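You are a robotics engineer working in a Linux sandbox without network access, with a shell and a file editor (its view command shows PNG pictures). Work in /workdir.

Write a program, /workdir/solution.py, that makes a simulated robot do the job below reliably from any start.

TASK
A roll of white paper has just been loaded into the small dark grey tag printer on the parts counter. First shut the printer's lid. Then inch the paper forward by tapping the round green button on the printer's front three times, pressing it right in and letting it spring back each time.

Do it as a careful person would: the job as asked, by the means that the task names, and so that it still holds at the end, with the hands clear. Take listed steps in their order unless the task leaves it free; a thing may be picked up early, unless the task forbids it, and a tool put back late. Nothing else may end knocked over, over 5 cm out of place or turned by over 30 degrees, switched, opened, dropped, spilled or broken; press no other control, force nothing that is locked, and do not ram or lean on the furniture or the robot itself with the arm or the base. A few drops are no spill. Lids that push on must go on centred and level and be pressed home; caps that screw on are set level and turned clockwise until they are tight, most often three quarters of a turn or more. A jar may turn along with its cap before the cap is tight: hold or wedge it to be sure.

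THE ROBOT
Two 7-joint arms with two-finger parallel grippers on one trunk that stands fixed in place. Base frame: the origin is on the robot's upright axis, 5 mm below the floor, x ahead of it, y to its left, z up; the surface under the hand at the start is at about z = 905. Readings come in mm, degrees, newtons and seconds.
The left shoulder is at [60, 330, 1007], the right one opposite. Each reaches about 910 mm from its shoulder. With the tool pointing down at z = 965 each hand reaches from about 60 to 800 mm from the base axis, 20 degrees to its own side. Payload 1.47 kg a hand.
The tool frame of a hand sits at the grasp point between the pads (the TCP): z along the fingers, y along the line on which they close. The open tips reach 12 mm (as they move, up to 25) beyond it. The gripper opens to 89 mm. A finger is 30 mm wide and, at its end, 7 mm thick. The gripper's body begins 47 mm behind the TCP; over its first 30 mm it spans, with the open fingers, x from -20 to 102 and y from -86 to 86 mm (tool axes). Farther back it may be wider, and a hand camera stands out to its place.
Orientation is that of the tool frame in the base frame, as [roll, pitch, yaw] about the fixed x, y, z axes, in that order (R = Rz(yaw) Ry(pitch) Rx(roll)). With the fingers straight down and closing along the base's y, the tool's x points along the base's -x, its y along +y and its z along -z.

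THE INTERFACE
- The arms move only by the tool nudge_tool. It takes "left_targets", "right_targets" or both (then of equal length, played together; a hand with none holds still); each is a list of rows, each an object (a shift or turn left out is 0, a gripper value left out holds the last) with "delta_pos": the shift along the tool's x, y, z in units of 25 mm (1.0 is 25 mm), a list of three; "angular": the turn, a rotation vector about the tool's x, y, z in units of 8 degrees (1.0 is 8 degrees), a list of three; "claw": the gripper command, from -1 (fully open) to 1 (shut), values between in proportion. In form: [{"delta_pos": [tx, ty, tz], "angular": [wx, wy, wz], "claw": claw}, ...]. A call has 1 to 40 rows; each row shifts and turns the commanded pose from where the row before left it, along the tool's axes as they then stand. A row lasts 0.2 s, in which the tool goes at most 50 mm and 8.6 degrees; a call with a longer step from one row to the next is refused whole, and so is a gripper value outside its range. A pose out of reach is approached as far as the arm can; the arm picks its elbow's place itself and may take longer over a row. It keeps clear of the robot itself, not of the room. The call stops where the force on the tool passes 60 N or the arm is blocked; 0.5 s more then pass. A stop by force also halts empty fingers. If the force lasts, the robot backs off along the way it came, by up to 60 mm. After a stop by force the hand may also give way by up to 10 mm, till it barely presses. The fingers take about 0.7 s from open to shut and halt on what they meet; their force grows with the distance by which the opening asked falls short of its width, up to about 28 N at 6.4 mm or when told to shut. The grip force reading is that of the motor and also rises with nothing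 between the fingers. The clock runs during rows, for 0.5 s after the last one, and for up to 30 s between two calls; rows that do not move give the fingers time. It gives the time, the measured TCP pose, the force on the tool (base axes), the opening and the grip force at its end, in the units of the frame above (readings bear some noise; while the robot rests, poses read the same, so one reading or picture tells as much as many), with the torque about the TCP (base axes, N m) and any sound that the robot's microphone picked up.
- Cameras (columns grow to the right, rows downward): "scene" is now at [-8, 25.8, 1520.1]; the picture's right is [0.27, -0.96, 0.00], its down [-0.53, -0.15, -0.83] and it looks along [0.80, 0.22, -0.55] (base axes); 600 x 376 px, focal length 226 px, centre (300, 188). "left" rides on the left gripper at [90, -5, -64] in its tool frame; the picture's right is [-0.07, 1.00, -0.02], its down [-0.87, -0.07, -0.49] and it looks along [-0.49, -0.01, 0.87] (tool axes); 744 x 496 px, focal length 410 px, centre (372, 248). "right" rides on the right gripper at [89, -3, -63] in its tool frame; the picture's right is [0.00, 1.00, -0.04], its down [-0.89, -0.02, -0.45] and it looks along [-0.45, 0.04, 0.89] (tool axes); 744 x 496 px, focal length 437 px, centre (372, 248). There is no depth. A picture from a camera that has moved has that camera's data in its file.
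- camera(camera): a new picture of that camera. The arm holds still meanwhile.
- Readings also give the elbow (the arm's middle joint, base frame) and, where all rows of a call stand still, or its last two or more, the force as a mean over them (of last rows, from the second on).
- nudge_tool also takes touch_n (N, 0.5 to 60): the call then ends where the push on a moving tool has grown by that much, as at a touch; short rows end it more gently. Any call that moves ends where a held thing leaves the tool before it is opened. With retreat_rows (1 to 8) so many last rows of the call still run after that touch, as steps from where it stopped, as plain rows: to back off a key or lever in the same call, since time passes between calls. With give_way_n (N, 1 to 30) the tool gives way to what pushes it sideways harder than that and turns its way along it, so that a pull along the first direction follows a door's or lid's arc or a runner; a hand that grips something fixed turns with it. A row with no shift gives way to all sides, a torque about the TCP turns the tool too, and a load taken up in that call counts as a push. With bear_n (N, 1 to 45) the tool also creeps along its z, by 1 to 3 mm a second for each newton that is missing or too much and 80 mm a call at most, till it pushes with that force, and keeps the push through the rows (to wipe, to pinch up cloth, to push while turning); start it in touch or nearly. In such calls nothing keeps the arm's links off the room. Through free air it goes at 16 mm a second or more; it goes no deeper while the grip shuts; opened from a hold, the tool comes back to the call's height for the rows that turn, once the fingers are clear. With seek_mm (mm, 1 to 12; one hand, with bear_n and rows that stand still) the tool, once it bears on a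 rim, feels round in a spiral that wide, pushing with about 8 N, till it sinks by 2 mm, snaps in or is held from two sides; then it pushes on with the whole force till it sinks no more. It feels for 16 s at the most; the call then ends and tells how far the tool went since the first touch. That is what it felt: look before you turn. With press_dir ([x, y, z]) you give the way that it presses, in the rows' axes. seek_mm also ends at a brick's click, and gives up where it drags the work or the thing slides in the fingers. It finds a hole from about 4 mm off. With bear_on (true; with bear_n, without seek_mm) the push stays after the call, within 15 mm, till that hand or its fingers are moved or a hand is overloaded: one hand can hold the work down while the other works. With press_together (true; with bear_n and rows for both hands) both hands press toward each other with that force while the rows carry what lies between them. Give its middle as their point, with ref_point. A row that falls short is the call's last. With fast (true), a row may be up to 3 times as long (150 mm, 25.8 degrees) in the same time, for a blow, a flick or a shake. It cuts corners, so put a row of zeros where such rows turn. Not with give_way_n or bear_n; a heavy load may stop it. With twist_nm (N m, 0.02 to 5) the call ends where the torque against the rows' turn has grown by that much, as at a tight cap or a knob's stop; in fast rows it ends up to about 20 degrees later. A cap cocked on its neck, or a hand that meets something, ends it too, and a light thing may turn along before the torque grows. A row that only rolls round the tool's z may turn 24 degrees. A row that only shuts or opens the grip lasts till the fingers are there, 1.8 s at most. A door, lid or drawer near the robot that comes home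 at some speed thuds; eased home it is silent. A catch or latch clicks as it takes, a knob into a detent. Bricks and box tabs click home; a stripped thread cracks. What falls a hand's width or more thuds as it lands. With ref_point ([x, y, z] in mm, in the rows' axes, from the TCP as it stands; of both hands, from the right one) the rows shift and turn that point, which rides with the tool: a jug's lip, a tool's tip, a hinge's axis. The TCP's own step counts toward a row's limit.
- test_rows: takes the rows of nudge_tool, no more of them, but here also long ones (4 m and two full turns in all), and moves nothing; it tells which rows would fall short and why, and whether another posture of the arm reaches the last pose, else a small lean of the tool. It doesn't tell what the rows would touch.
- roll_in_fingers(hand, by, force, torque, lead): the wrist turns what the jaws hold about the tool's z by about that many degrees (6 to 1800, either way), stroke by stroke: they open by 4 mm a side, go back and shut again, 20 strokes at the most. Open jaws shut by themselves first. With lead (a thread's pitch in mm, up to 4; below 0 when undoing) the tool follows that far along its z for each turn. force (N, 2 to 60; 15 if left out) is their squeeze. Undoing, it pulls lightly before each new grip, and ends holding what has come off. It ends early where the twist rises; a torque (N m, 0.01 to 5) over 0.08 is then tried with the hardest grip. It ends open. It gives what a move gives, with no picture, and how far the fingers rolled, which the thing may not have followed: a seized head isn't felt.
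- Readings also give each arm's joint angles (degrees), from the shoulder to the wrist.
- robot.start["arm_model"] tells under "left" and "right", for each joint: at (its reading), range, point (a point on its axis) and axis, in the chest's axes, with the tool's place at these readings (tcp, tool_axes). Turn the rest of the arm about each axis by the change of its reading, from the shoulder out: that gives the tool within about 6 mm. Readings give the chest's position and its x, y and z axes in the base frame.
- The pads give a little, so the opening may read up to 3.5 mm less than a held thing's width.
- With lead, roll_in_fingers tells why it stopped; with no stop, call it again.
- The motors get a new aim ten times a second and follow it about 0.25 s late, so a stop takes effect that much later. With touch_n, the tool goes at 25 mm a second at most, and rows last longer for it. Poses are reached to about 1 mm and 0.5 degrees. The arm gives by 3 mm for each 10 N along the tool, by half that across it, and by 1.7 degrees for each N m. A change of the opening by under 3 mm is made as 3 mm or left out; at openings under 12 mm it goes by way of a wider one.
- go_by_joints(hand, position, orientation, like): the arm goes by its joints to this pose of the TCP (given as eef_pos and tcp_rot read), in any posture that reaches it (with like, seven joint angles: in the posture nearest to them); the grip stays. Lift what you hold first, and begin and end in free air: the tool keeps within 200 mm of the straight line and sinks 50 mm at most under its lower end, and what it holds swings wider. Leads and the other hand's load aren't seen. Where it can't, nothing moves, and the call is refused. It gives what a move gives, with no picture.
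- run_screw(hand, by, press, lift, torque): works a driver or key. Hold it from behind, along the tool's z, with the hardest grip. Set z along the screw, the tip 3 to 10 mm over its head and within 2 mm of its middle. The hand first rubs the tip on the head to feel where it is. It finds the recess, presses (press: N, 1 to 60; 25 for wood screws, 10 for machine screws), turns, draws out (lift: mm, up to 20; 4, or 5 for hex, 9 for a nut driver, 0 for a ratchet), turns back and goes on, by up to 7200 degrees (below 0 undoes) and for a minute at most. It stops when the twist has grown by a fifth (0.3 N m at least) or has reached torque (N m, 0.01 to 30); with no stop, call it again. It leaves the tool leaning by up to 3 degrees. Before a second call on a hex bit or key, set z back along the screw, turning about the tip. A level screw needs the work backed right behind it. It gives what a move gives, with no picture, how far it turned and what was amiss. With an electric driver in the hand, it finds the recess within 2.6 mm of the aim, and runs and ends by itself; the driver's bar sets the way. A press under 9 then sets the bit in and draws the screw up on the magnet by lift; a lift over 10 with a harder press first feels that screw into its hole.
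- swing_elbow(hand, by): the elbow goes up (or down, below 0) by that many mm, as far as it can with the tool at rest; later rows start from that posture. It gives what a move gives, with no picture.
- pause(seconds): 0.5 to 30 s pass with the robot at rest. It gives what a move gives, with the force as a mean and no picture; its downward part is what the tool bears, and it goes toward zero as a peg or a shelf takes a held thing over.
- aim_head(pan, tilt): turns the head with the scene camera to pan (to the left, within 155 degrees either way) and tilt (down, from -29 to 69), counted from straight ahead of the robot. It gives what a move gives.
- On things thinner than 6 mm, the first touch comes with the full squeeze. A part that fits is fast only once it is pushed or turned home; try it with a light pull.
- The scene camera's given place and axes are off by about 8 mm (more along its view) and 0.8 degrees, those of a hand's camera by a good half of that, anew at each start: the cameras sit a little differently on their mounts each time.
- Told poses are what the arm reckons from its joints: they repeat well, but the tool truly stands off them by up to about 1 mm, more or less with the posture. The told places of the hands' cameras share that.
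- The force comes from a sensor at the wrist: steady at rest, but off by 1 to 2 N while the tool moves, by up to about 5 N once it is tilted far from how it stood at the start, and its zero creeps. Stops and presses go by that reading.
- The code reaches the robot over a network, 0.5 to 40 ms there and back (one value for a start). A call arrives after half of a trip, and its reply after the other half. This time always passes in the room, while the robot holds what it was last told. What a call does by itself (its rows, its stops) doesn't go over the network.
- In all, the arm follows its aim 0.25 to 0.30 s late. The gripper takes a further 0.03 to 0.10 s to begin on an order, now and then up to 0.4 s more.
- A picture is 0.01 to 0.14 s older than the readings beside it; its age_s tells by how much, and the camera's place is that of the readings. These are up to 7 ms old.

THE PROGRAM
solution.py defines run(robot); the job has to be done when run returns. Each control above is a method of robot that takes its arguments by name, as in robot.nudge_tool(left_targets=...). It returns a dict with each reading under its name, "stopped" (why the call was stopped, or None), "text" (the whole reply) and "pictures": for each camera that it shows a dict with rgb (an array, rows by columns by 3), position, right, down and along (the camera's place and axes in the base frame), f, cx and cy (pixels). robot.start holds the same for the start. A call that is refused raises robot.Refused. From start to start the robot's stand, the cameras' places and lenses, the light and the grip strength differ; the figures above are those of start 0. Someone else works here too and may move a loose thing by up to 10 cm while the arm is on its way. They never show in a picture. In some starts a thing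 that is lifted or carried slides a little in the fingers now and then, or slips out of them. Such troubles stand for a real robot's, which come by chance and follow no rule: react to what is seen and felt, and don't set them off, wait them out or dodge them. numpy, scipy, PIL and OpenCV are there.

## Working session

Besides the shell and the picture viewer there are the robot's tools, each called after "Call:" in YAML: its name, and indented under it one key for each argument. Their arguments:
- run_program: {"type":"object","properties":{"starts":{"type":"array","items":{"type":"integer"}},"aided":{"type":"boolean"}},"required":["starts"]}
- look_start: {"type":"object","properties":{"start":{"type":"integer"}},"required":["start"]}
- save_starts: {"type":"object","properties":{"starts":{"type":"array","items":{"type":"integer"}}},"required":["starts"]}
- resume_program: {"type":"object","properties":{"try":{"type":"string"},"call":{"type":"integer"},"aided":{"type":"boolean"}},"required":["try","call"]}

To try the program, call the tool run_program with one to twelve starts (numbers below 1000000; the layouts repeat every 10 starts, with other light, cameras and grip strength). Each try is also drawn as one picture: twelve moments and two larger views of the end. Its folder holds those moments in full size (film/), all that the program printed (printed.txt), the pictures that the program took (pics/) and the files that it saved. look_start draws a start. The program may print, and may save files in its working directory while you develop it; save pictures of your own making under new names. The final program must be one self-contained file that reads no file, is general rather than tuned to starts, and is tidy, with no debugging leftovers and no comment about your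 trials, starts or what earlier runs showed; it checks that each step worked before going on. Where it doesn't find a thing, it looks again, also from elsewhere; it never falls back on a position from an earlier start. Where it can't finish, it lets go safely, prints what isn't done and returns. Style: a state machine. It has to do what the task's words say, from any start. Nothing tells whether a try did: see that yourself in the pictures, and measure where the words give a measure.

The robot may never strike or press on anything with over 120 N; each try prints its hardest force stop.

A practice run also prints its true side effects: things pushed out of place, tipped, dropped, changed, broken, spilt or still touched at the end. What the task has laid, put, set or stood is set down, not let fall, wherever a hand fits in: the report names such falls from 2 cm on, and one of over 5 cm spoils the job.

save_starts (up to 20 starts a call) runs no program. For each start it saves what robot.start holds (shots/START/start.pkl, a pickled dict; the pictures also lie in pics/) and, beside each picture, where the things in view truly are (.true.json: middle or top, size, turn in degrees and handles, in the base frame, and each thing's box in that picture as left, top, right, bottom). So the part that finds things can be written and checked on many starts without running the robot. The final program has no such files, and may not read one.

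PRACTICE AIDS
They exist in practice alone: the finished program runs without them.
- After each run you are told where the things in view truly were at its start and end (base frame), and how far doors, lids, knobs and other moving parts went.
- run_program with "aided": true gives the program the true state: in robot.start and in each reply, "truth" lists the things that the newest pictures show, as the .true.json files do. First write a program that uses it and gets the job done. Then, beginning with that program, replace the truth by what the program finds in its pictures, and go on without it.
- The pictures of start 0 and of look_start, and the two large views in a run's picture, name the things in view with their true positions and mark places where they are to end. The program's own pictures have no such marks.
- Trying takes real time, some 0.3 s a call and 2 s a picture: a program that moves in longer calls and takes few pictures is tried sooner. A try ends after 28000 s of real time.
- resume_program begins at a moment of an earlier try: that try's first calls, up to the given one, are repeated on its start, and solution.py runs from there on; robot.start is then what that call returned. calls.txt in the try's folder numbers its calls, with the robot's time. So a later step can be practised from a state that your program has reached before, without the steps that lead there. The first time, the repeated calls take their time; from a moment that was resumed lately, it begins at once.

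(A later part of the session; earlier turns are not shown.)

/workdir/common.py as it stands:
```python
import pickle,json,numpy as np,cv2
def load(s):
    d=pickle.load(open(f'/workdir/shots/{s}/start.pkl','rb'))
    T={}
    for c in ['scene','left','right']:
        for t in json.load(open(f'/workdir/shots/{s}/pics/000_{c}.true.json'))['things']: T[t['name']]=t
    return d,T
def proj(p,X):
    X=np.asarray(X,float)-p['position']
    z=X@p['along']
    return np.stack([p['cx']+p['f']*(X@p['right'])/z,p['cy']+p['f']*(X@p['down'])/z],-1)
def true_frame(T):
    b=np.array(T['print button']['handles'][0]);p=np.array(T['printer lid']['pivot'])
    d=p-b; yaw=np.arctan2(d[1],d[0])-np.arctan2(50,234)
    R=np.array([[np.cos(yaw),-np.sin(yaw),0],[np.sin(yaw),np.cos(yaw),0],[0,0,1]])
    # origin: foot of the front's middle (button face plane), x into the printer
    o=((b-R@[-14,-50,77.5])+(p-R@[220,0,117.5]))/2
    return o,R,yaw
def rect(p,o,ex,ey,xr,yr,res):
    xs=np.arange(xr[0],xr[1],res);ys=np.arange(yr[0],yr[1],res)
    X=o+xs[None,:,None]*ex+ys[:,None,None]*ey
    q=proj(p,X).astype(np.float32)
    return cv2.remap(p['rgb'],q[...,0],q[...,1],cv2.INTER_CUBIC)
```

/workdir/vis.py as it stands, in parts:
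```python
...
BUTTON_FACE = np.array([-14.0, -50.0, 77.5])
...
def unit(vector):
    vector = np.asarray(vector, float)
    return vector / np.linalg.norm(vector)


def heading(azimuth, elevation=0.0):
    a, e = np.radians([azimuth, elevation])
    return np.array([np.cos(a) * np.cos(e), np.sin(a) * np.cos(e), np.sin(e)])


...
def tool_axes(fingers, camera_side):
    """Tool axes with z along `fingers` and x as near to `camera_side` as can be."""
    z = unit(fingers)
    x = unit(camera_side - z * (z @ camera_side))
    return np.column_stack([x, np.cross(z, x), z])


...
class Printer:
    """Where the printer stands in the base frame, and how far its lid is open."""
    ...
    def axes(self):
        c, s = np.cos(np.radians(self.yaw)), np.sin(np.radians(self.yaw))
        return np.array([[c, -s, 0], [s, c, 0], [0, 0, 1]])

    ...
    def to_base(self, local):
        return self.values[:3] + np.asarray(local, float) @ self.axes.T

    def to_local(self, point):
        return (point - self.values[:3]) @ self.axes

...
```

View /workdir/runs/005_start7/film.png

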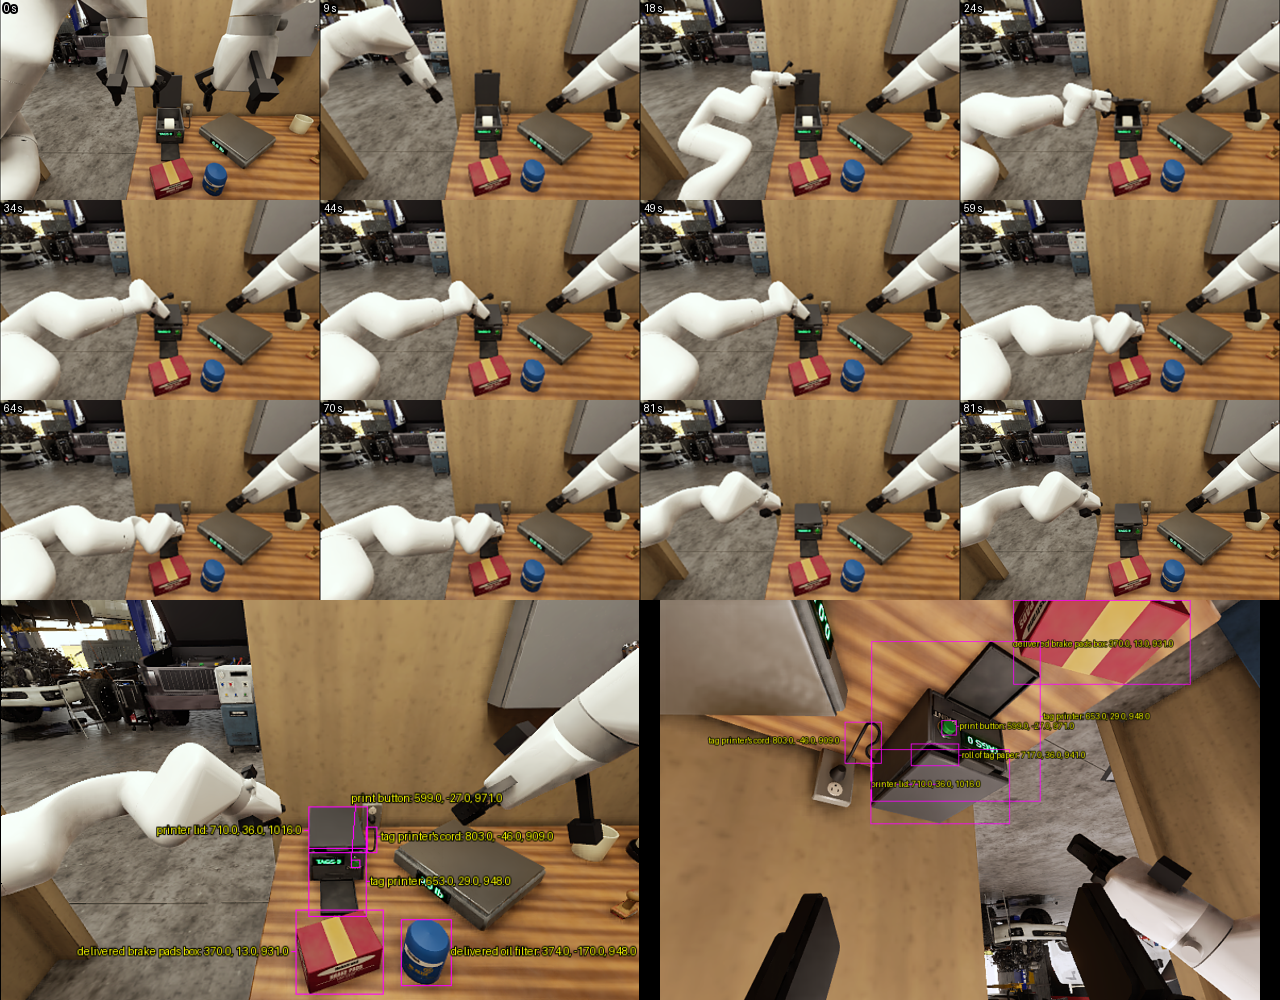

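```bash
cd /workdir && python - <<'E'
import pickle,cv2,numpy as np
ims=[]
for s,n in [(7,'v10_left'),(0,'v10_left'),(7,'v09_right'),(6,'v09_right')]:
    ims.append(pickle.load(open(f'runs/005_start{s}/{n}.pkl','rb'))['pic']['rgb'])
cv2.imwrite('mine/btn4.png',np.vstack([np.hstack(ims[:2]),np.hstack(ims[2:])])[...,::-1])
E
cat runs/005_start7/printed.txt | cut -c1-200
```

```text
right err [ 0.2  0.6 -0.6] J [73.9, -44.8, -27.3, 103.9, -23.8, 84.1, -175.3] F [0.1, 0.3, 0.5] gap 88.8 stop None None
left err [-0.3  0.7  1.5] J [44.8, -21.0, 10.4, 107.2, -28.6, 73.2, -119.2] F [-0.4, 1.2, 2.3] gap 88.8 stop None None
left err [ 0.4 -0.8 -0.9] J [17.2, -16.6, -8.2, 86.8, 10.7, 94.2, -39.0] F [-0.3, -0.6, 0.9] gap 88.8 stop None None
left err [ 0.5  0.8 -0.1] J [37.1, -31.8, -36.5, 127.6, 65.1, 40.8, -92.3] F [-1.1, -1.6, 4.5] gap 88.8 stop None None
left err [1.  0.9 0.6] J [37.9, 22.4, -47.4, 84.0, 94.5, 58.9, -96.5] F [-1.1, -0.5, 4.9] gap 69.9 stop None None
left err [-0.9 -2.1  0.2] J [33.8, 37.4, -42.1, 67.0, 99.7, 54.3, -90.7] F [-0.6, -1.3, 4.6] gap 69.9 stop None None
in t 17.6 tcp [223.6  59.3 298. ] F [-0.7 -1.2  4.6] lid 95.0 btn -0.0 []
left err [ 0.3 -0.3 -0.3] J [61.9, 4.5, -48.6, 109.8, 65.2, 35.1, -138.1] F [-0.4, -0.6, 4.3] gap 69.9 stop None None
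hooked t 23.8 tcp [ 61.6  76.9 211.3] F [-0.5 -0.6  4.3] lid 38.5 btn -0.0 []
left err [-0.   0.6 -0.8] J [64.4, -10.5, -51.2, 113.3, 43.1, 35.7, -125.1] F [-0.9, -1.0, 3.1] gap 69.9 stop None None
out t 25.7 tcp [ 35.5 128.8 265.9] F [-1.  -0.9  3.1] lid 38.5 btn -0.0 []
left err [0.1 0.9 2. ] J [44.1, 26.4, -39.0, 62.2, 39.2, 69.6, -42.7] F [-1.0, -0.3, 2.6] gap 0.0 stop None None
above t 28.7 tcp [ 91.4  14.5 299.8] F [-1.  -0.2  2.6] lid 38.5 btn -0.0 []
left err [ 1.  -0.9 -0.6] J [61.1, 10.3, -40.0, 104.4, 34.5, 40.1, -47.9] F [-0.9, -0.7, 2.3] gap 0.0 stop None None
4 t 33.6 tcp [ 24.3  12.7 163.8] F [-1.  -0.6  2.3] lid 3.2 btn -0.0 []
down0 t 34.3 tcp [ 24.2  12.6 162.7] F [-1.2 -0.9  2.4] lid 2.9 btn -0.0 []
down1 t 35.1 tcp [ 24.2  12.3 161.5] F [-0.7 -1.1  2.8] lid 2.6 btn -0.0 []
down2 t 35.8 tcp [ 24.3  12.3 161.2] F [-1.2 -1.   4.9] lid 2.6 btn -0.0 []
down3 t 36.5 tcp [ 24.3  12.3 161.1] F [-1.4 -1.   6. ] lid 2.5 btn -0.0 []
down4 t 37.3 tcp [ 24.4  12.3 161. ] F [-1.9 -0.7  7.2] lid 2.5 btn -0.0 []
down5 t 38.0 tcp [ 24.5  12.5 161. ] F [-2.5 -0.6  8.4] lid 2.5 btn -0.0 []
down6 t 38.7 tcp [ 24.6  12.5 160.9] F [-2.7 -0.6  9.6] lid 2.5 btn -0.0 []
down7 t 39.5 tcp [ 24.6  12.5 160.8] F [-3.1 -0.2 10.8] lid 2.5 btn -0.0 []
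down8 t 40.2 tcp [ 24.7  12.5 160.7] F [-3.5 -0.1 11.9] lid 2.4 btn -0.0 []
down9 t 40.9 tcp [ 24.7  12.5 160.6] F [-3.9  0.  13.2] lid 2.4 btn -0.0 []
down10 t 41.7 tcp [ 24.6  12.6 160.5] F [-2.  -0.6 13.8] lid 2.4 btn -0.0 []
down11 t 42.4 tcp [ 24.7  12.6 160.2] F [-4.8  0.3 16.6] lid 2.3 btn -0.0 []
down12 t 43.1 tcp [ 24.6  12.6 160.1] F [-3.1 -0.3 17.3] lid 2.3 btn -0.0 []
down13 t 43.9 tcp [ 24.7  12.6 160. ] F [-5.9  0.6 19.1] lid 2.3 btn -0.0 []
down14 t 44.6 tcp [ 24.6  12.6 159.9] F [-3.9 -0.3 19.9] lid 2.3 btn -0.0 []
down15 t 45.3 tcp [ 24.7  12.6 159.8] F [-6.7  0.8 21.6] lid 2.2 btn -0.0 []
down16 t 46.1 tcp [ 24.7  12.7 159.7] F [-5.1  0.2 22.1] lid 2.2 btn -0.0 []
down17 t 46.8 tcp [ 24.8  12.8 159.4] F [-7.3  0.8 23.8] lid 2.2 btn -0.0 []
down18 t 47.5 tcp [ 24.8  12.8 159.3] F [-5.9  0.4 24.5] lid 2.2 btn -0.0 []
down19 t 48.3 tcp [ 24.7  12.8 159.2] F [-6.8  0.7 26.6] lid 2.1 btn -0.0 []
down20 t 49.0 tcp [ 24.7  12.9 159.1] F [-7.3  0.9 27.9] lid 2.1 btn -0.0 []
down21 t 49.7 tcp [ 24.7  12.9 159. ] F [-7.9  1.1 28.9] lid 2.1 btn -0.0 []
lifted t 51.9 tcp [ 25.8  10.7 200.5] F [-1.  -0.9  2.1] lid 2.6 btn -0.0 []
left err [-0.4  0.9  0.1] J [65.2, -5.8, -25.5, 121.5, -25.8, 26.5, 70.5] F [-0.4, 0.3, 2.5] gap 0.0 stop None None
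left err [-0.1  0.  -0.1] J [65.6, 7.2, -31.1, 123.2, -16.7, 12.1, 62.9] F [-0.7, 0.3, 2.2] gap 0.0 stop None None
ready t 56.1 tcp [-42.  -44.5  95.4] F [-0.7  0.4  2.2] lid 2.6 btn -0.0 []
slope0 t 56.9 tcp [-41.1 -44.9  95.2] F [-0.8  0.4  2. ] lid 2.6 btn -0.0 []
slope1 t 57.6 tcp [-40.  -44.8  94.2] F [-0.8  0.1  2.4] lid 2.6 btn -0.0 []
slope2 t 58.4 tcp [-40.1 -45.4  92.8] F [-3.  -0.   2.4] lid 2.6 btn -0.0 []
slope3 t 59.1 tcp [-40.  -45.4  92.7] F [-4.7  1.1  3.4] lid 2.6 btn -0.0 []
slope4 t 59.8 tcp [-39.7 -45.4  92.7] F [-6.3  1.4  3.8] lid 2.6 btn 0.1 []
slope5 t 60.6 tcp [-39.2 -45.6  92.2] F [-7.7  1.8  4.3] lid 2.6 btn 0.6 []
slope6 t 61.3 tcp [-38.4 -46.1  91.6] F [-9.   0.7  4.5] lid 2.6 btn 0.9 []
slope7 t 62.0 tcp [-38.  -46.6  90.7] F [-9.   0.5  4. ] lid 2.6 btn 0.9 []
slope8 t 62.8 tcp [-37.1 -46.6  90.6] F [-9.7  0.6  4.8] lid 2.6 btn 1.1 []
slope9 t 63.5 tcp [-35.9 -47.   88.3] F [-8.9 -0.3  4. ] lid 2.6 btn 0.8 []
slope10 t 64.2 tcp [-35.5 -47.1  88.1] F [-9.3  0.3  4.7] lid 2.6 btn 1.0 []
slope11 t 65.0 tcp [-34.5 -47.4  87. ] F [-8.7 -0.6  3.7] lid 2.6 btn 0.9 []
back t 66.1 tcp [-41.9 -45.2  88.4] F [-0.9  0.3  2.3] lid 2.6 btn -0.0 []
level0 t 66.8 tcp [-41.9 -45.2  88.5] F [-0.8  0.4  2.2] lid 2.6 btn -0.0 []
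level1 t 67.5 tcp [-40.7 -45.5  88.6] F [-0.7  0.1  2.1] lid 2.6 btn -0.0 []
level2 t 68.3 tcp [-39.5 -45.5  88.7] F [-0.6  0.3  2. ] lid 2.6 btn -0.0 []
level3 t 69.0 tcp [-38.4 -45.5  88.6] F [-0.5  0.1  2. ] lid 2.6 btn -0.0 []
level4 t 69.7 tcp [-37.4 -45.5  88.6] F [-0.8  0.3  2.3] lid 2.6 btn -0.0 []
level5 t 70.5 tcp [-36.1 -45.2  88.6] F [-0.8  0.1  2.2] lid 2.6 btn -0.0 []
level6 t 71.2 tcp [-35.7 -45.4  88.5] F [-2.2  0.4  2.7] lid 2.6 btn -0.0 []
level7 t 71.9 tcp [-35.6 -45.5  88.5] F [-3.5  0.8  2.7] lid 2.6 btn -0.0 []
level8 t 72.7 tcp [-35.4 -45.5  88.4] F [-5.5  1.6  3.2] lid 2.6 btn -0.0 []
level9 t 73.4 tcp [-35.  -45.6  88.3] F [-6.7  2.1  3.4] lid 2.6 btn 0.3 []
level10 t 74.1 tcp [-34.8 -46.4  87.9] F [-7.6  2.   3. ] lid 2.6 btn 0.5 []
level11 t 74.8 tcp [-34.4 -46.5  87.9] F [-7.9  1.9  3.4] lid 2.6 btn 0.7 []
level12 t 75.6 tcp [-33.6 -47.3  87.4] F [-8.5  1.   2.9] lid 2.6 btn 0.7 []
back t 76.5 tcp [-40.4 -44.7  87.6] F [-0.2  0.6  2.2] lid 2.6 btn -0.0 []
tap t 78.0 tcp [-41.  -45.5  87.6] F [-0.7  0.5  2.3] lid 2.6 btn -0.0 []
left err [ 0.2  0.4 -0.9] J [66.0, -33.7, -38.9, 126.5, -30.1, 42.3, 52.0] F [-0.9, 0.0, 2.0] gap 0.0 stop None None
end t 80.6 tcp [-59.8 150.4 259.1] F [-0.9  0.1  2. ] lid 2.6 btn -0.0 []
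```

View /workdir/mine/btn4.png

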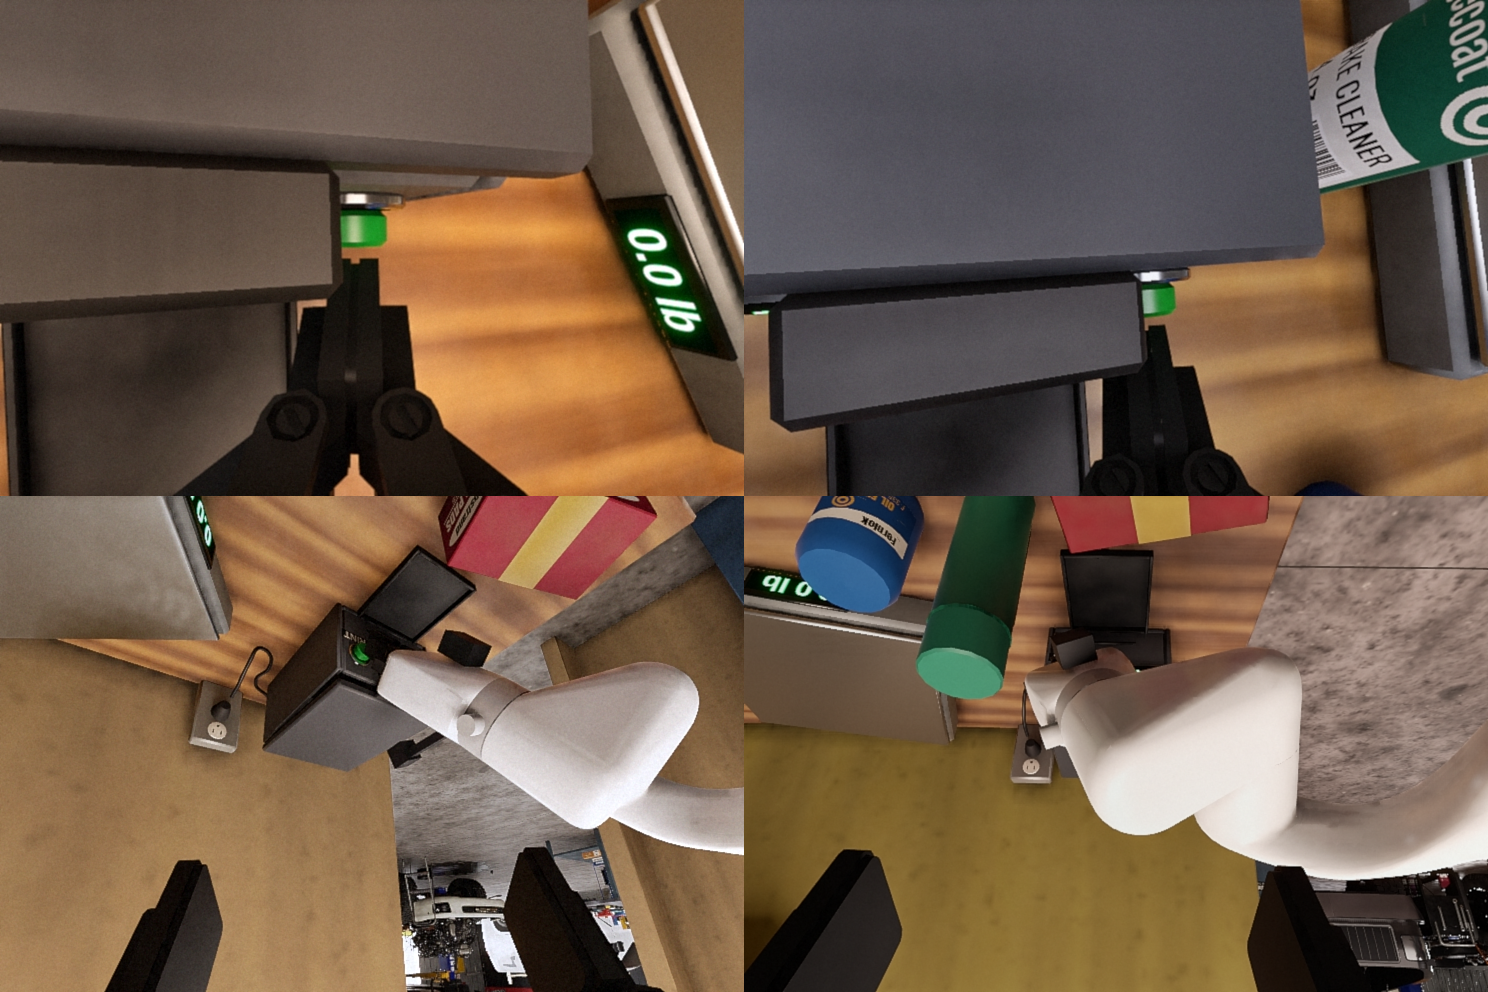

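Call:
save_starts:
  starts: [20,21,22,23,24,25,26,27,28,29,30,31,32,33,34,35,36,37,38,39]

```text
shots/20: start.pkl, pics/000_scene.true.json, pics/000_right.true.json, pics/000_left.true.json
shots/21: start.pkl, pics/000_scene.true.json, pics/000_right.true.json, pics/000_left.true.json
shots/22: start.pkl, pics/000_scene.true.json, pics/000_right.true.json, pics/000_left.true.json
shots/23: start.pkl, pics/000_scene.true.json, pics/000_right.true.json, pics/000_left.true.json
shots/24: start.pkl, pics/000_scene.true.json, pics/000_right.true.json, pics/000_left.true.json
shots/25: start.pkl, pics/000_scene.true.json, pics/000_right.true.json, pics/000_left.true.json
shots/26: start.pkl, pics/000_scene.true.json, pics/000_right.true.json, pics/000_left.true.json
shots/27: start.pkl, pics/000_scene.true.json, pics/000_right.true.json, pics/000_left.true.json
shots/28: start.pkl, pics/000_scene.true.json, pics/000_right.true.json, pics/000_left.true.json
shots/29: start.pkl, pics/000_scene.true.json, pics/000_right.true.json, pics/000_left.true.json
shots/30: start.pkl, pics/000_scene.true.json, pics/000_right.true.json, pics/000_left.true.json
shots/31: start.pkl, pics/000_scene.true.json, pics/000_right.true.json, pics/000_left.true.json
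shots/32: start.pkl, pics/000_scene.true.json, pics/000_right.true.json, pics/000_left.true.json
shots/33: start.pkl, pics/000_scene.true.json, pics/000_right.true.json, pics/000_left.true.json
shots/34: start.pkl, pics/000_scene.true.json, pics/000_right.true.json, pics/000_left.true.json
shots/35: start.pkl, pics/000_scene.true.json, pics/000_right.true.json, pics/000_left.true.json
shots/36: start.pkl, pics/000_scene.true.json, pics/000_right.true.json, pics/000_left.true.json
shots/37: start.pkl, pics/000_scene.true.json, pics/000_right.true.json, pics/000_left.true.json
shots/38: start.pkl, pics/000_scene.true.json, pics/000_right.true.json, pics/000_left.true.json
shots/39: start.pkl, pics/000_scene.true.json, pics/000_right.true.json, pics/000_left.true.json
```

```bash
cd /workdir && for s in 0 4 19 8; do echo == $s; grep -E "^(slope|level|tap)" runs/005_start$s/printed.txt | awk 'NR>14' | cut -c1-120; done; python - <<'E'
from common import *
d,T=load(0)
print(d['arm_model']['right'])
print([ (k, v.get('size')) for k,v in T.items()])
E
```

```text
== 0
level2 t 72.5 tcp [-39.6 -45.   88.6] F [ 0.8 -0.2  0.7] lid -0.0 btn -0.0 []
level3 t 73.2 tcp [-38.8 -44.8  88.4] F [0.5 0.2 0.7] lid -0.0 btn -0.0 []
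level4 t 74.0 tcp [-38.5 -45.   88.6] F [-1.3 -0.1  0.8] lid -0.0 btn -0.0 []
level5 t 74.8 tcp [-38.5 -45.   88.6] F [-2.3  0.2  0.9] lid -0.0 btn 0.0 []
level6 t 75.5 tcp [-37.8 -45.   88.7] F [-3.4  0.1  1.1] lid -0.0 btn 0.6 []
level7 t 76.3 tcp [-37.1 -45.2  88.8] F [-5.   2.1  1.6] lid -0.0 btn 1.5 []
level8 t 77.0 tcp [-36.2 -45.4  88.6] F [-5.9  1.9  1.5] lid -0.0 btn 1.9 []
level9 t 77.8 tcp [-35.9 -45.4  88.6] F [-6.2  1.1  1.6] lid -0.0 btn 2.2 []
level10 t 78.6 tcp [-34.9 -45.9  88.5] F [-6.5  0.8  1.2] lid -0.0 btn 2.3 ['heard: click']
level11 t 79.3 tcp [-33.9 -46.5  88.3] F [-6.4  0.5  0.9] lid -0.0 btn 2.1 []
level12 t 80.1 tcp [-33.3 -46.4  88.3] F [-7.3  0.7  1.5] lid -0.0 btn 2.6 []
tap t 82.6 tcp [-42.3 -45.2  88.4] F [0.6 0.  0.7] lid -0.0 btn -0.0 []
== 4
level2 t 69.6 tcp [-39.  -43.7  87.7] F [-0.4 -0.2 -0.1] lid -0.0 btn -0.0 []
level3 t 70.3 tcp [-38.  -43.8  87.5] F [-0.6 -0.1 -0.1] lid -0.0 btn -0.0 []
level4 t 71.0 tcp [-37.4 -44.9  87.4] F [-1.3  0.3  0. ] lid -0.0 btn 0.2 []
level5 t 71.8 tcp [-36.8 -44.8  87.3] F [-1.6  0.1 -0.3] lid -0.0 btn 0.9 []
level6 t 72.5 tcp [-35.7 -44.9  87.4] F [-2.2 -0.2  0.2] lid -0.0 btn 1.8 []
level7 t 73.2 tcp [-34.7 -44.8  87.4] F [-2.7  0.   0.1] lid -0.0 btn 2.7 ['heard: click']
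level8 t 74.0 tcp [-34.2 -44.9  87.5] F [-3.1  0.2  0.1] lid -0.0 btn 3.2 []
level9 t 74.7 tcp [-33.2 -45.   87.4] F [-4.6  0.7  0.3] lid -0.0 btn 4.0 []
level10 t 75.5 tcp [-33.1 -44.9  87.4] F [-6.2  1.4  0.5] lid -0.0 btn 4.0 []
level11 t 76.2 tcp [-32.5 -45.6  87.6] F [-6.6  1.   0.5] lid -0.0 btn 4.0 []
level12 t 76.9 tcp [-32.4 -45.7  87.7] F [-7.   0.7  0.4] lid -0.0 btn 4.0 []
tap t 79.4 tcp [-40.6 -44.5  87.1] F [0.  0.3 0. ] lid -0.0 btn -0.0 ['heard: click']
== 19
level2 t 71.4 tcp [-39.  -44.2  88.5] F [0.1 0.  0.1] lid -0.0 btn -0.0 []
level3 t 72.2 tcp [-38.  -44.2  88.5] F [ 0.1  0.  -0.1] lid -0.0 btn -0.0 []
level4 t 72.9 tcp [-37.1 -44.5  88.7] F [-0.2  0.4  0.1] lid -0.0 btn 0.0 []
level5 t 73.7 tcp [-36.3 -44.7  88.3] F [-1.   0.8 -0.1] lid -0.0 btn 0.9 []
level6 t 74.4 tcp [-35.9 -44.7  88.3] F [-1.4  0.2 -0.2] lid -0.0 btn 1.3 []
level7 t 75.2 tcp [-34.8 -44.9  88.7] F [-1.6 -0.2 -0.1] lid -0.0 btn 2.3 []
level8 t 76.0 tcp [-33.8 -44.6  88.4] F [-1.8 -0.2  0. ] lid -0.0 btn 3.1 ['heard: click']
level9 t 76.7 tcp [-33.2 -44.8  88.5] F [-2.2 -0.4 -0.1] lid -0.0 btn 3.9 []
level10 t 77.7 tcp [-32.9 -44.7  88.6] F [-5.3  0.3  0.4] lid -0.0 btn 4.0 []
level11 t 78.4 tcp [-31.9 -45.   88.6] F [-6.   0.9  0.7] lid -0.0 btn 4.0 []
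level12 t 79.2 tcp [-31.3 -45.2  88.6] F [-6.8  0.2  1.6] lid -0.0 btn 4.0 []
tap t 81.7 tcp [-40.8 -45.3  88.2] F [ 0.2  0.2 -0.2] lid -0.0 btn -0.0 ['heard: click']
== 8
level2 t 68.1 tcp [-38.4 -44.8  87.7] F [ 0.1  0.  -0.1] lid -0.0 btn -0.0 []
level3 t 68.8 tcp [-37.7 -44.5  87.9] F [0.1 0.  0. ] lid -0.0 btn -0.0 []
level4 t 69.6 tcp [-37.7 -44.5  87.7] F [ 0.2 -0.1  0.1] lid -0.0 btn -0.0 []
level5 t 70.3 tcp [-36.5 -45.   87.9] F [-1.5  1.1  0.2] lid -0.0 btn 0.9 []
level6 t 71.0 tcp [-35.6 -44.9  87.9] F [-1.9 -0.   0.1] lid -0.0 btn 1.4 []
level7 t 71.8 tcp [-34.5 -44.8  87.8] F [-2.6 -0.2  0.1] lid -0.0 btn 2.5 ['heard: click']
level8 t 72.5 tcp [-34.  -44.9  87.9] F [-3.1 -0.3  0.2] lid -0.0 btn 3.3 []
level9 t 73.3 tcp [-33.2 -45.   87.7] F [-4.3  1.   0.7] lid -0.0 btn 4.0 []
level10 t 74.0 tcp [-33.1 -45.   87.6] F [-6.6  1.6  2.1] lid -0.0 btn 4.0 []
level11 t 74.8 tcp [-32.  -45.7  87.6] F [-6.8  0.9  2.2] lid -0.0 btn 4.0 []
level12 t 75.5 tcp [-31.8 -45.8  87.7] F [-7.   0.4  1.3] lid -0.0 btn 4.0 []
tap t 78.2 tcp [-40.5 -45.6  86.8] F [ 0.3 -0.2  0.2] lid -0.0 btn -0.0 ['heard: click']
{'at': [44.55, 10.65, -4.53, 25.36, 1.34, 143.96, -138.69], 'range': [[-175.0, 175.0], [-116.0, 118.0], [-175.0, 175.0], [-3.0, 181.0], [-175.0, 175.0], [-95.0, 178.0], [-175.0, 175.0]], 'point': [[60.0, -330.0, 0.0], [60.0, -330.0, 0.0], [98.6, -292.0, 288.0], [138.1, -258.9, 278.3], [241.0, -166.1, 601.0], [241.0, -166.1, 601.0], [298.4, -116.1, 504.0]], 'axis': [[0.0, 0.0, 1.0], [-0.7015, 0.7127, 0.0], [0.1317, 0.1296, 0.9828], [-0.644, 0.7649, -0.0146], [0.4418, 0.3874, 0.8092], [-0.6584, 0.7527, -0.0009], [0.0014, 0.0, -1.0]], 'slides': [False, False, False, False, False, False, False], 'tcp': [298.6, -116.1, 354.2], 'tool_axes': [[-1.0, 0.0022, -0.0014], [0.0022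, 1.0, 0.0], [0.0014, 0.0, -1.0]]}
[('printer lid', None), ('print button', None), ('brake cleaner can cap', [64.0, 64.0, 40.0]), ('delivered oil filter', [86.0, 84.0, 110.0]), ('delivered brake pads box', [159.0, 96.0, 79.0])]
```

```bash
cd /workdir && python - <<'E'
from common import *
np.set_printoptions(precision=0,suppress=True,linewidth=200)
for s in sorted(range(40),key=lambda s:(s%10,s)):
    d,T=load(s);o,R,yaw=true_frame(T)
    out=[]
    for k,v in T.items():
        if 'print' in k or 'paper' in k: continue
        p=v.get('middle',v.get('top'))
        if p is None: continue
        q=(np.array(p)-o)@R
        if np.hypot(q[0],q[1])<420: out.append(f"{k.split()[-1]}{q.round().astype(int).tolist()}")
    print(s,o,round(np.degrees(yaw)),T['printer lid']['now'],' '.join(out),'L',np.array(d['left_joint angles'])[[0,6]],'R',np.array(d['right_joint angles'])[[0,6]])
E
```

```text
0 [541.  43. 904.] -3 95.0  L [  37. -140.] R [  44. -139.]
10 [541.  43. 904.] -3 95.0  L [  36. -142.] R [-62. 150.]
20 [541.  43. 904.] -3 95.0  L [  37. -140.] R [-62. 150.]
30 [541.  43. 904.] -3 95.0  L [  39. -140.] R [-62. 151.]
1 [562.  60. 890.] 1 88.5  L [  48. -139.] R [  43. -138.]
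11 [562.  60. 890.] 1 88.5  L [  52. -140.] R [  42. -139.]
21 [562.  60. 890.] 1 88.5  L [  44. -140.] R [  32. -138.]
31 [562.  60. 890.] 1 88.5  L [  41. -142.] R [  42. -139.]
2 [729.  16. 894.] 51 95.0  L [  37. -140.] R [  37. -136.]
12 [729.  16. 894.] 51 95.0  L [-45. 133.] R [  40. -138.]
22 [729.  16. 894.] 51 95.0  L [  30. -142.] R [-62. 150.]
32 [729.  16. 894.] 51 95.0  L [  36. -141.] R [  37. -137.]
3 [610.  70. 910.] 5 88.9  L [  59. -140.] R [  52. -156.]
13 [610.  70. 910.] 5 88.9  L [  42. -142.] R [-62. 151.]
23 [610.  70. 910.] 5 88.9  L [  31. -135.] R [-62. 150.]
33 [610.  70. 910.] 5 88.9  L [  41. -140.] R [-62. 150.]
4 [622.  84. 900.] 3 87.8  L [  35. -141.] R [-62. 150.]
14 [622.  84. 900.] 3 87.8  L [  36. -142.] R [  52. -156.]
24 [622.  84. 900.] 3 87.8  L [  44. -142.] R [  40. -137.]
34 [622.  84. 900.] 3 87.8  L [  32. -142.] R [  43. -138.]
5 [608.  56. 896.] -1 89.0  L [  32. -140.] R [-62. 151.]
15 [608.  56. 896.] -1 89.0  L [  37. -139.] R [  40. -140.]
25 [608.  56. 896.] -1 89.0  L [  38. -143.] R [  37. -134.]
35 [608.  56. 896.] -1 89.0  L [  45. -141.] R [  37. -137.]
6 [641.  33. 892.] 46 95.0  L [  45. -142.] R [  37. -136.]
16 [641.  33. 892.] 46 95.0  L [  36. -141.] R [  44. -138.]
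26 [641.  33. 892.] 46 95.0  L [  40. -142.] R [-62. 150.]
36 [641.  33. 892.] 46 95.0  L [  49. -140.] R [  43. -138.]
7 [597.  26. 894.] 5 95.0  L [  43. -137.] R [  39. -138.]
17 [597.  25. 894.] 5 95.0  L [  39. -142.] R [  25. -139.]
27 [597.  26. 894.] 5 95.0  L [  38. -139.] R [  40. -139.]
37 [597.  26. 894.] 5 95.0  L [  36. -138.] R [  39. -138.]
8 [581.  77. 908.] -7 95.0  L [  35. -143.] R [-67. 148.]
18 [581.  77. 908.] -7 95.0  L [  38. -143.] R [-62. 150.]
28 [581.  77. 908.] -7 95.0  L [  35. -142.] R [-62. 150.]
38 [581.  77. 908.] -7 95.0  L [  34. -141.] R [-62. 150.]
9 [588.  42. 902.] -4 92.4  L [  42. -139.] R [  42. -138.]
19 [588.  42. 902.] -4 92.4  L [  41. -141.] R [  36. -140.]
29 [588.  42. 902.] -4 92.4  L [  36. -142.] R [  42. -138.]
39 [588.  43. 902.] -4 92.4  L [  37. -140.] R [  37. -136.]
```

```bash
cd /workdir && python - <<'E'
from common import *
np.set_printoptions(precision=0,suppress=True,linewidth=200)
d,T=load(0);print(T['brake cleaner can cap'])
for s in sorted(range(30),key=lambda s:(s%10,s)):
    d,T=load(s);o,R,yaw=true_frame(T)
    out=[]
    for k,v in sorted(T.items()):
        if 'print' in k or 'paper' in k: continue
        p=[v[q] for q in v if isinstance(v[q],list) and len(v[q])==3 and q!='size' and not isinstance(v[q][0],list)]
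        if not p: continue
        q=(np.array(p[0])-o)@R
        if np.hypot(q[0],q[1])<450: out.append(f"{k.split()[-1]}{q.round().astype(int).tolist()}")
    print(s,' '.join(out))
E
```

```text
{'name': 'brake cleaner can cap', 'centre': [600.0, -145.0, 1096.0], 'size': [64.0, 64.0, 40.0], 'yaw': 173.0, 'tilt': 0, 'foot_top_z': [1076.0, 1116.0], 'box': [298, 395, 360, 466]}
0 cap[67, -185, 192] box[-202, 38, 40] filter[-176, -193, 56]
10 can[67, -185, 98] cap[67, -185, 192] scale[73, -411, 26] box[-202, 38, 40] filter[-176, -193, 56] pan[73, -411, 58]
20 can[67, -185, 98] cap[67, -185, 192] scale[73, -411, 26] box[-202, 38, 40] filter[-176, -193, 56] pan[73, -411, 58]
1 box[-218, 20, 38] filter[-225, -155, 56]
11 box[-218, 20, 38] filter[-225, -155, 56]
21 box[-218, 20, 38] filter[-225, -155, 56]
2 
12 
22 box[-203, 68, 38]
3 filter[-195, -187, 54] pan[37, -348, 58]
13 box[-219, -2, 38] filter[-195, -187, 54] pan[37, -348, 58]
23 box[-219, -2, 38] filter[-195, -187, 54] pan[37, -348, 58]
4 box[-229, 52, 38] filter[-193, -247, 54] can[-61, -179, 98] cap[-61, -179, 190]
14 box[-229, 52, 38] filter[-193, -247, 54] can[-61, -179, 98] cap[-61, -179, 190]
24 box[-229, 52, 38] filter[-193, -248, 54] cap[-61, -180, 190]
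5 box[-241, 57, 40] filter[-216, -253, 54] pan[73, -327, 58]
15 box[-241, 57, 40] filter[-216, -253, 54]
25 box[-241, 58, 40] filter[-217, -253, 54]
6 cap[-174, -100, 190] box[-238, 46, 38]
16 cap[-174, -100, 190] box[-238, 46, 38]
26 can[-174, -100, 98] cap[-174, -100, 190] box[-238, 46, 38]
7 box[-227, 7, 38] filter[-239, -176, 54]
17 box[-227, 8, 38] filter[-239, -174, 54]
27 box[-227, 7, 38] filter[-239, -176, 54]
8 scale[83, -380, 24] box[-218, 59, 38] filter[-157, -172, 54] pan[83, -380, 58]
18 scale[83, -380, 24] box[-218, 59, 38] filter[-157, -172, 54] pan[83, -380, 58]
28 scale[83, -380, 24] box[-218, 59, 38] filter[-157, -172, 54] pan[83, -380, 58]
9 box[-245, 7, 38] filter[-202, -160, 56] can[-30, -169, 98] cap[-30, -169, 190]
19 box[-245, 7, 38] filter[-202, -160, 56] can[-30, -169, 98] cap[-30, -169, 190]
29 box[-245, 7, 38] filter[-202, -160, 56] can[-30, -169, 98] cap[-30, -169, 190]
```

```bash
cd /workdir && cat > ik.py <<'E'
from common import *
from vis import *
np.set_printoptions(precision=0,suppress=True,linewidth=200)
M=load(0)[0]['arm_model']; CH=np.array([0,0,1007.])
def fk(h,q):
    m=M[h];R=np.eye(3);t=np.zeros(3);pts=[]
    for a,p,ax,qq in zip(m['at'],m['point'],m['axis'],q):
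        p=np.array(p);pts.append(R@p+t+CH)
        r=cv2.Rodrigues(np.radians(qq-a)*unit(ax))[0]
        t=t+R@(p-r@p);R=R@r
    return R@m['tcp']+t+CH,R@np.array(m['tool_axes']).T,np.array(pts)
def ik(h,p,Q,q0,j3=None):
    lo,hi=np.array(M[h]['range']).T
    def e(q):
        a,A,_=fk(h,q)
        return np.concatenate([a-p,300*Rotation.from_matrix(A@Q.T).as_rotvec(),[0.02*(q[2]-(q0[2] if j3 is None else j3))]])
    r=least_squares(e,np.clip(q0,lo+1,hi-1),bounds=(lo,hi),max_nfev=60)
    return r.x,np.linalg.norm(r.fun[:6])
PR={}
for s in range(10):
    d,T=load(s);o,R,yaw=true_frame(T);PR[s]=Printer(*o,np.degrees(yaw),0)
if __name__=='__main__':
    for s in (0,4,8,2,6):
        P=PR[s]
        for az,el in ((-30,-50),(-15,-50),(-30,-60)):
            Q=tool_axes(heading(az,el),np.array([1.,0,0]))
            p=P.to_base(BUTTON_FACE-Q@[12,0,25])
            for j3 in (-20,0,20,40):
                q,e=ik('right',p,P.axes@Q,np.array([30,10,j3,100,-60,50,90.]))
                pts=fk('right',q)[2]
                print(s,az,el,q,round(e,1),'elbow',P.to_local(pts[3]),'wrist',P.to_local(pts[4]),P.to_local(pts[6]))
E
python ik.py
```

```text
0 -30 -50 [ 69.  11. -20. 107. -41.  63.  65.] 0.0 elbow [-414. -301.  380.] wrist [-202.  -36.  290.] [-121.    4.  205.]
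0 -30 -50 [ 51.  11.   0. 107. -45.  65.  67.] 0.0 elbow [-401. -310.  381.] wrist [-200.  -36.  292.] [-121.    4.  205.]
0 -30 -50 [ 33.  11.  20. 106. -48.  68.  69.] 0.0 elbow [-387. -319.  380.] wrist [-198.  -37.  293.] [-121.    4.  205.]
0 -30 -50 [ 15.  14.  40. 106. -53.  71.  72.] 0.0 elbow [-370. -330.  378.] wrist [-195.  -37.  295.] [-121.    4.  205.]
0 -15 -50 [ 68.   4. -20. 117. -47.  51.  74.] 0.0 elbow [-423. -336.  391.] wrist [-208.  -81.  282.] [-132.  -23.  204.]
0 -15 -50 [ 48.   4.   0. 117. -48.  52.  75.] 0.0 elbow [-418. -340.  391.] wrist [-208.  -81.  282.] [-132.  -23.  204.]
0 -15 -50 [ 29.   4.  20. 117. -50.  53.  76.] 0.0 elbow [-413. -344.  391.] wrist [-207.  -81.  283.] [-132.  -23.  204.]
0 -15 -50 [ 10.   5.  40. 117. -52.  54.  77.] 0.0 elbow [-406. -349.  391.] wrist [-206.  -81.  284.] [-132.  -23.  204.]
0 -30 -60 [ 66.  11. -20. 104. -29.  63.  58.] 0.0 elbow [-409. -306.  381.] wrist [-179.  -50.  309.] [-101.   -8.  224.]
0 -30 -60 [ 47.  10.   0. 104. -33.  64.  61.] 0.0 elbow [-397. -316.  381.] wrist [-176.  -52.  311.] [-101.   -8.  224.]
0 -30 -60 [ 29.  11.  20. 104. -37.  66.  63.] 0.0 elbow [-384. -325.  381.] wrist [-174.  -53.  312.] [-101.   -8.  224.]
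0 -30 -60 [ 11.  13.  40. 103. -42.  69.  66.] 0.0 elbow [-369. -337.  379.] wrist [-171.  -54.  314.] [-101.   -8.  224.]
4 -30 -50 [ 62.  25. -20.  91. -36.  57.  53.] 0.0 elbow [-481. -248.  351.] wrist [-214.  -31.  279.] [-121.    4.  205.]
4 -30 -50 [ 46.  24.   0.  90. -45.  61.  57.] 0.0 elbow [-461. -269.  352.] wrist [-210.  -33.  283.] [-121.    4.  205.]
4 -30 -50 [ 31.  26.  20.  89. -53.  66.  61.] 0.0 elbow [-440. -289.  350.] wrist [-206.  -34.  286.] [-121.    4.  205.]
4 -30 -50 [ 16.  30.  40.  88. -62.  72.  64.] 0.0 elbow [-416. -310.  341.] wrist [-203.  -35.  289.] [-121.    4.  205.]
4 -15 -50 [ 60.  18. -20. 102. -39.  43.  61.] 0.0 elbow [-493. -276.  369.] wrist [-222.  -76.  270.] [-132.  -23.  204.]
4 -15 -50 [ 43.  18.   0. 101. -47.  46.  65.] 0.0 elbow [-477. -295.  370.] wrist [-218.  -78.  273.] [-132.  -23.  204.]
4 -15 -50 [ 26.  19.  20. 100. -54.  50.  68.] 0.0 elbow [-460. -313.  368.] wrist [-215.  -79.  276.] [-132.  -23.  204.]
4 -15 -50 [ 10.  22.  40. 100. -61.  55.  71.] 0.0 elbow [-440. -333.  362.] wrist [-211.  -80.  279.] [-132.  -23.  204.]
4 -30 -60 [ 59.  26. -20.  85. -22.  60.  45.] 0.0 elbow [-470. -249.  347.] wrist [-191.  -41.  300.] [-101.   -8.  224.]
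4 -30 -60 [ 43.  25.   0.  85. -32.  63.  50.] 0.0 elbow [-451. -272.  349.] wrist [-187.  -45.  304.] [-101.   -8.  224.]
4 -30 -60 [ 28.  27.  20.  84. -41.  67.  55.] 0.0 elbow [-432. -292.  346.] wrist [-182.  -48.  307.] [-101.   -8.  224.]
4 -30 -60 [ 14.  31.  40.  83. -52.  72.  59.] 0.0 elbow [-408. -314.  337.] wrist [-178.  -51.  310.] [-101.   -8.  224.]
8 -30 -50 [ 67.  23. -20.  91. -35.  68.  62.] 0.0 elbow [-407. -315.  349.] wrist [-205.  -35.  288.] [-121.    4.  205.]
8 -30 -50 [ 51.  22.   0.  90. -43.  72.  66.] 0.0 elbow [-384. -330.  350.] wrist [-201.  -36.  291.] [-121.    4.  205.]
8 -30 -50 [ 35.  24.  20.  89. -50.  76.  70.] 0.0 elbow [-360. -343.  348.] wrist [-197.  -37.  294.] [-121.    4.  205.]
8 -30 -50 [ 21.  28.  40.  88. -58.  82.  73.] 0.0 elbow [-333. -356.  341.] wrist [-193.  -37.  297.] [-121.    4.  205.]
8 -15 -50 [ 67.  15. -20. 103. -40.  54.  72.] 0.0 elbow [-416. -351.  369.] wrist [-210.  -80.  280.] [-132.  -23.  204.]
8 -15 -50 [ 49.  15.   0. 102. -46.  57.  75.] 0.0 elbow [-399. -362.  370.] wrist [-207.  -81.  282.] [-132.  -23.  204.]
8 -15 -50 [ 31.  16.  20. 102. -51.  61.  78.] 0.0 elbow [-381. -373.  368.] wrist [-205.  -81.  285.] [-132.  -23.  204.]
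8 -15 -50 [ 15.  19.  40. 101. -57.  65.  81.] 0.0 elbow [-359. -386.  364.] wrist [-202.  -81.  287.] [-132.  -23.  204.]
8 -30 -60 [ 64.  23. -20.  88. -24.  68.  57.] 0.0 elbow [-399. -321.  350.] wrist [-180.  -50.  309.] [-101.   -8.  224.]
8 -30 -60 [ 48.  22.   0.  87. -32.  71.  62.] 0.0 elbow [-377. -336.  352.] wrist [-175.  -52.  311.] [-101.   -8.  224.]
8 -30 -60 [ 32.  23.  20.  87. -39.  74.  66.] 0.0 elbow [-355. -351.  349.] wrist [-171.  -54.  314.] [-101.   -8.  224.]
8 -30 -60 [ 18.  27.  40.  86. -48.  79.  70.] 0.0 elbow [-329. -365.  342.] wrist [-166.  -55.  317.] [-101.   -8.  224.]
2 -30 -50 [ 39.  31. -18.  92.  17.  20. -45.] 0.0 elbow [-507.  244.  339.] wrist [-220.   73.  231.] [-121.    4.  205.]
2 -30 -50 [ 23.  29.   0.  92.  -4.  19. -31.] 0.0 elbow [-524.  212.  343.] wrist [-229.   57.  231.] [-121.    4.  205.]
2 -30 -50 [  6.  31.  20.  91. -27.  21. -16.] 0.0 elbow [-542.  177.  338.] wrist [-236.   39.  234.] [-121.    4.  205.]
2 -30 -50 [ -9.  36.  40.  89. -48.  27.  -4.] 0.0 elbow [-559.  139.  325.] wrist [-238.   24.  238.] [-121.    4.  205.]
2 -15 -50 [ 13.  30.  10.  91.  13.  21. -45.] 0.1 elbow [-533.  191.  340.] wrist [-234.   39.  235.] [-132.  -22.  204.]
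2 -15 -50 [  3.  32.  22.  91.  -1.  21. -36.] 0.1 elbow [-545.  169.  337.] wrist [-240.   29.  232.] [-132.  -23.  204.]
2 -15 -50 [  3.  32.  23.  91.  -1.  21. -36.] 0.0 elbow [-545.  169.  336.] wrist [-241.   29.  232.] [-132.  -23.  204.]
2 -15 -50 [-11.  37.  40.  90. -25.  23. -21.] 0.0 elbow [-563.  133.  323.] wrist [-248.   10.  230.] [-132.  -23.  204.]
2 -30 -60 [ 38.  35. -20.  78.  15.  39. -40.] 0.0 elbow [-492.  236.  324.] wrist [-195.   56.  270.] [-101.   -8.  224.]
2 -30 -60 [ 23.  33.   0.  79.  -2.  38. -30.] 0.0 elbow [-509.  205.  328.] wrist [-202.   45.  270.] [-101.   -8.  224.]
2 -30 -60 [  9.  35.  20.  78. -19.  39. -20.] 0.0 elbow [-524.  173.  324.] wrist [-207.   34.  271.] [-101.   -8.  224.]
2 -30 -60 [ -4.  40.  40.  77. -37.  44. -11.] 0.0 elbow [-539.  139.  311.] wrist [-210.   22.  273.] [-101.   -8.  224.]
6 -30 -50 [ 47.  16. -20. 112. -14.  14. -11.] 0.0 elbow [-536.  145.  383.] wrist [-237.   32.  236.] [-121.    4.  205.]
6 -30 -50 [ 27.  16.   0. 111. -29.  16.  -0.] 0.0 elbow [-543.  120.  383.] wrist [-238.   19.  240.] [-121.    4.  205.]
6 -30 -50 [  8.  17.  20. 110. -41.  19.   8.] 0.0 elbow [-550.   95.  382.] wrist [-238.    9.  245.] [-121.    4.  205.]
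6 -30 -50 [ -9.  21.  40. 108. -53.  23.  16.] 0.0 elbow [-557.   66.  376.] wrist [-236.    0.  250.] [-121.    4.  205.]
6 -15 -50 [ 46.  16. -19. 112.  25.  13. -43.] 0.0 elbow [-535.  145.  382.] wrist [-236.   37.  234.] [-132.  -23.  204.]
6 -15 -50 [ 28.  15.   0. 113.  10.  12. -31.] 0.0 elbow [-544.  121.  384.] wrist [-243.   24.  231.] [-132.  -23.  204.]
6 -15 -50 [ -1.  18.  28. 113. -17.  12. -11.] 0.0 elbow [-557.   82.  381.] wrist [-251.   -2.  230.] [-132.  -23.  204.]
6 -15 -50 [-12.  20.  40. 112. -30.  14.  -2.] 0.0 elbow [-563.   61.  376.] wrist [-252.  -14.  232.] [-132.  -23.  204.]
6 -30 -60 [ 47.  19. -20. 102.  -1.  31. -19.] 0.0 elbow [-523.  146.  376.] wrist [-207.   32.  271.] [-101.   -8.  224.]
6 -30 -60 [ 29.  18.   0. 102. -13.  31. -11.] 0.0 elbow [-530.  120.  377.] wrist [-210.   22.  273.] [-101.   -8.  224.]
6 -30 -60 [ 11.  19.  20. 101. -24.  33.  -4.] 0.0 elbow [-538.   94.  375.] wrist [-211.   13.  275.] [-101.   -8.  224.]
6 -30 -60 [ -6.  23.  40. 100. -36.  36.   3.] 0.0 elbow [-545.   62.  369.] wrist [-211.    3.  278.] [-101.   -8.  224.]
```

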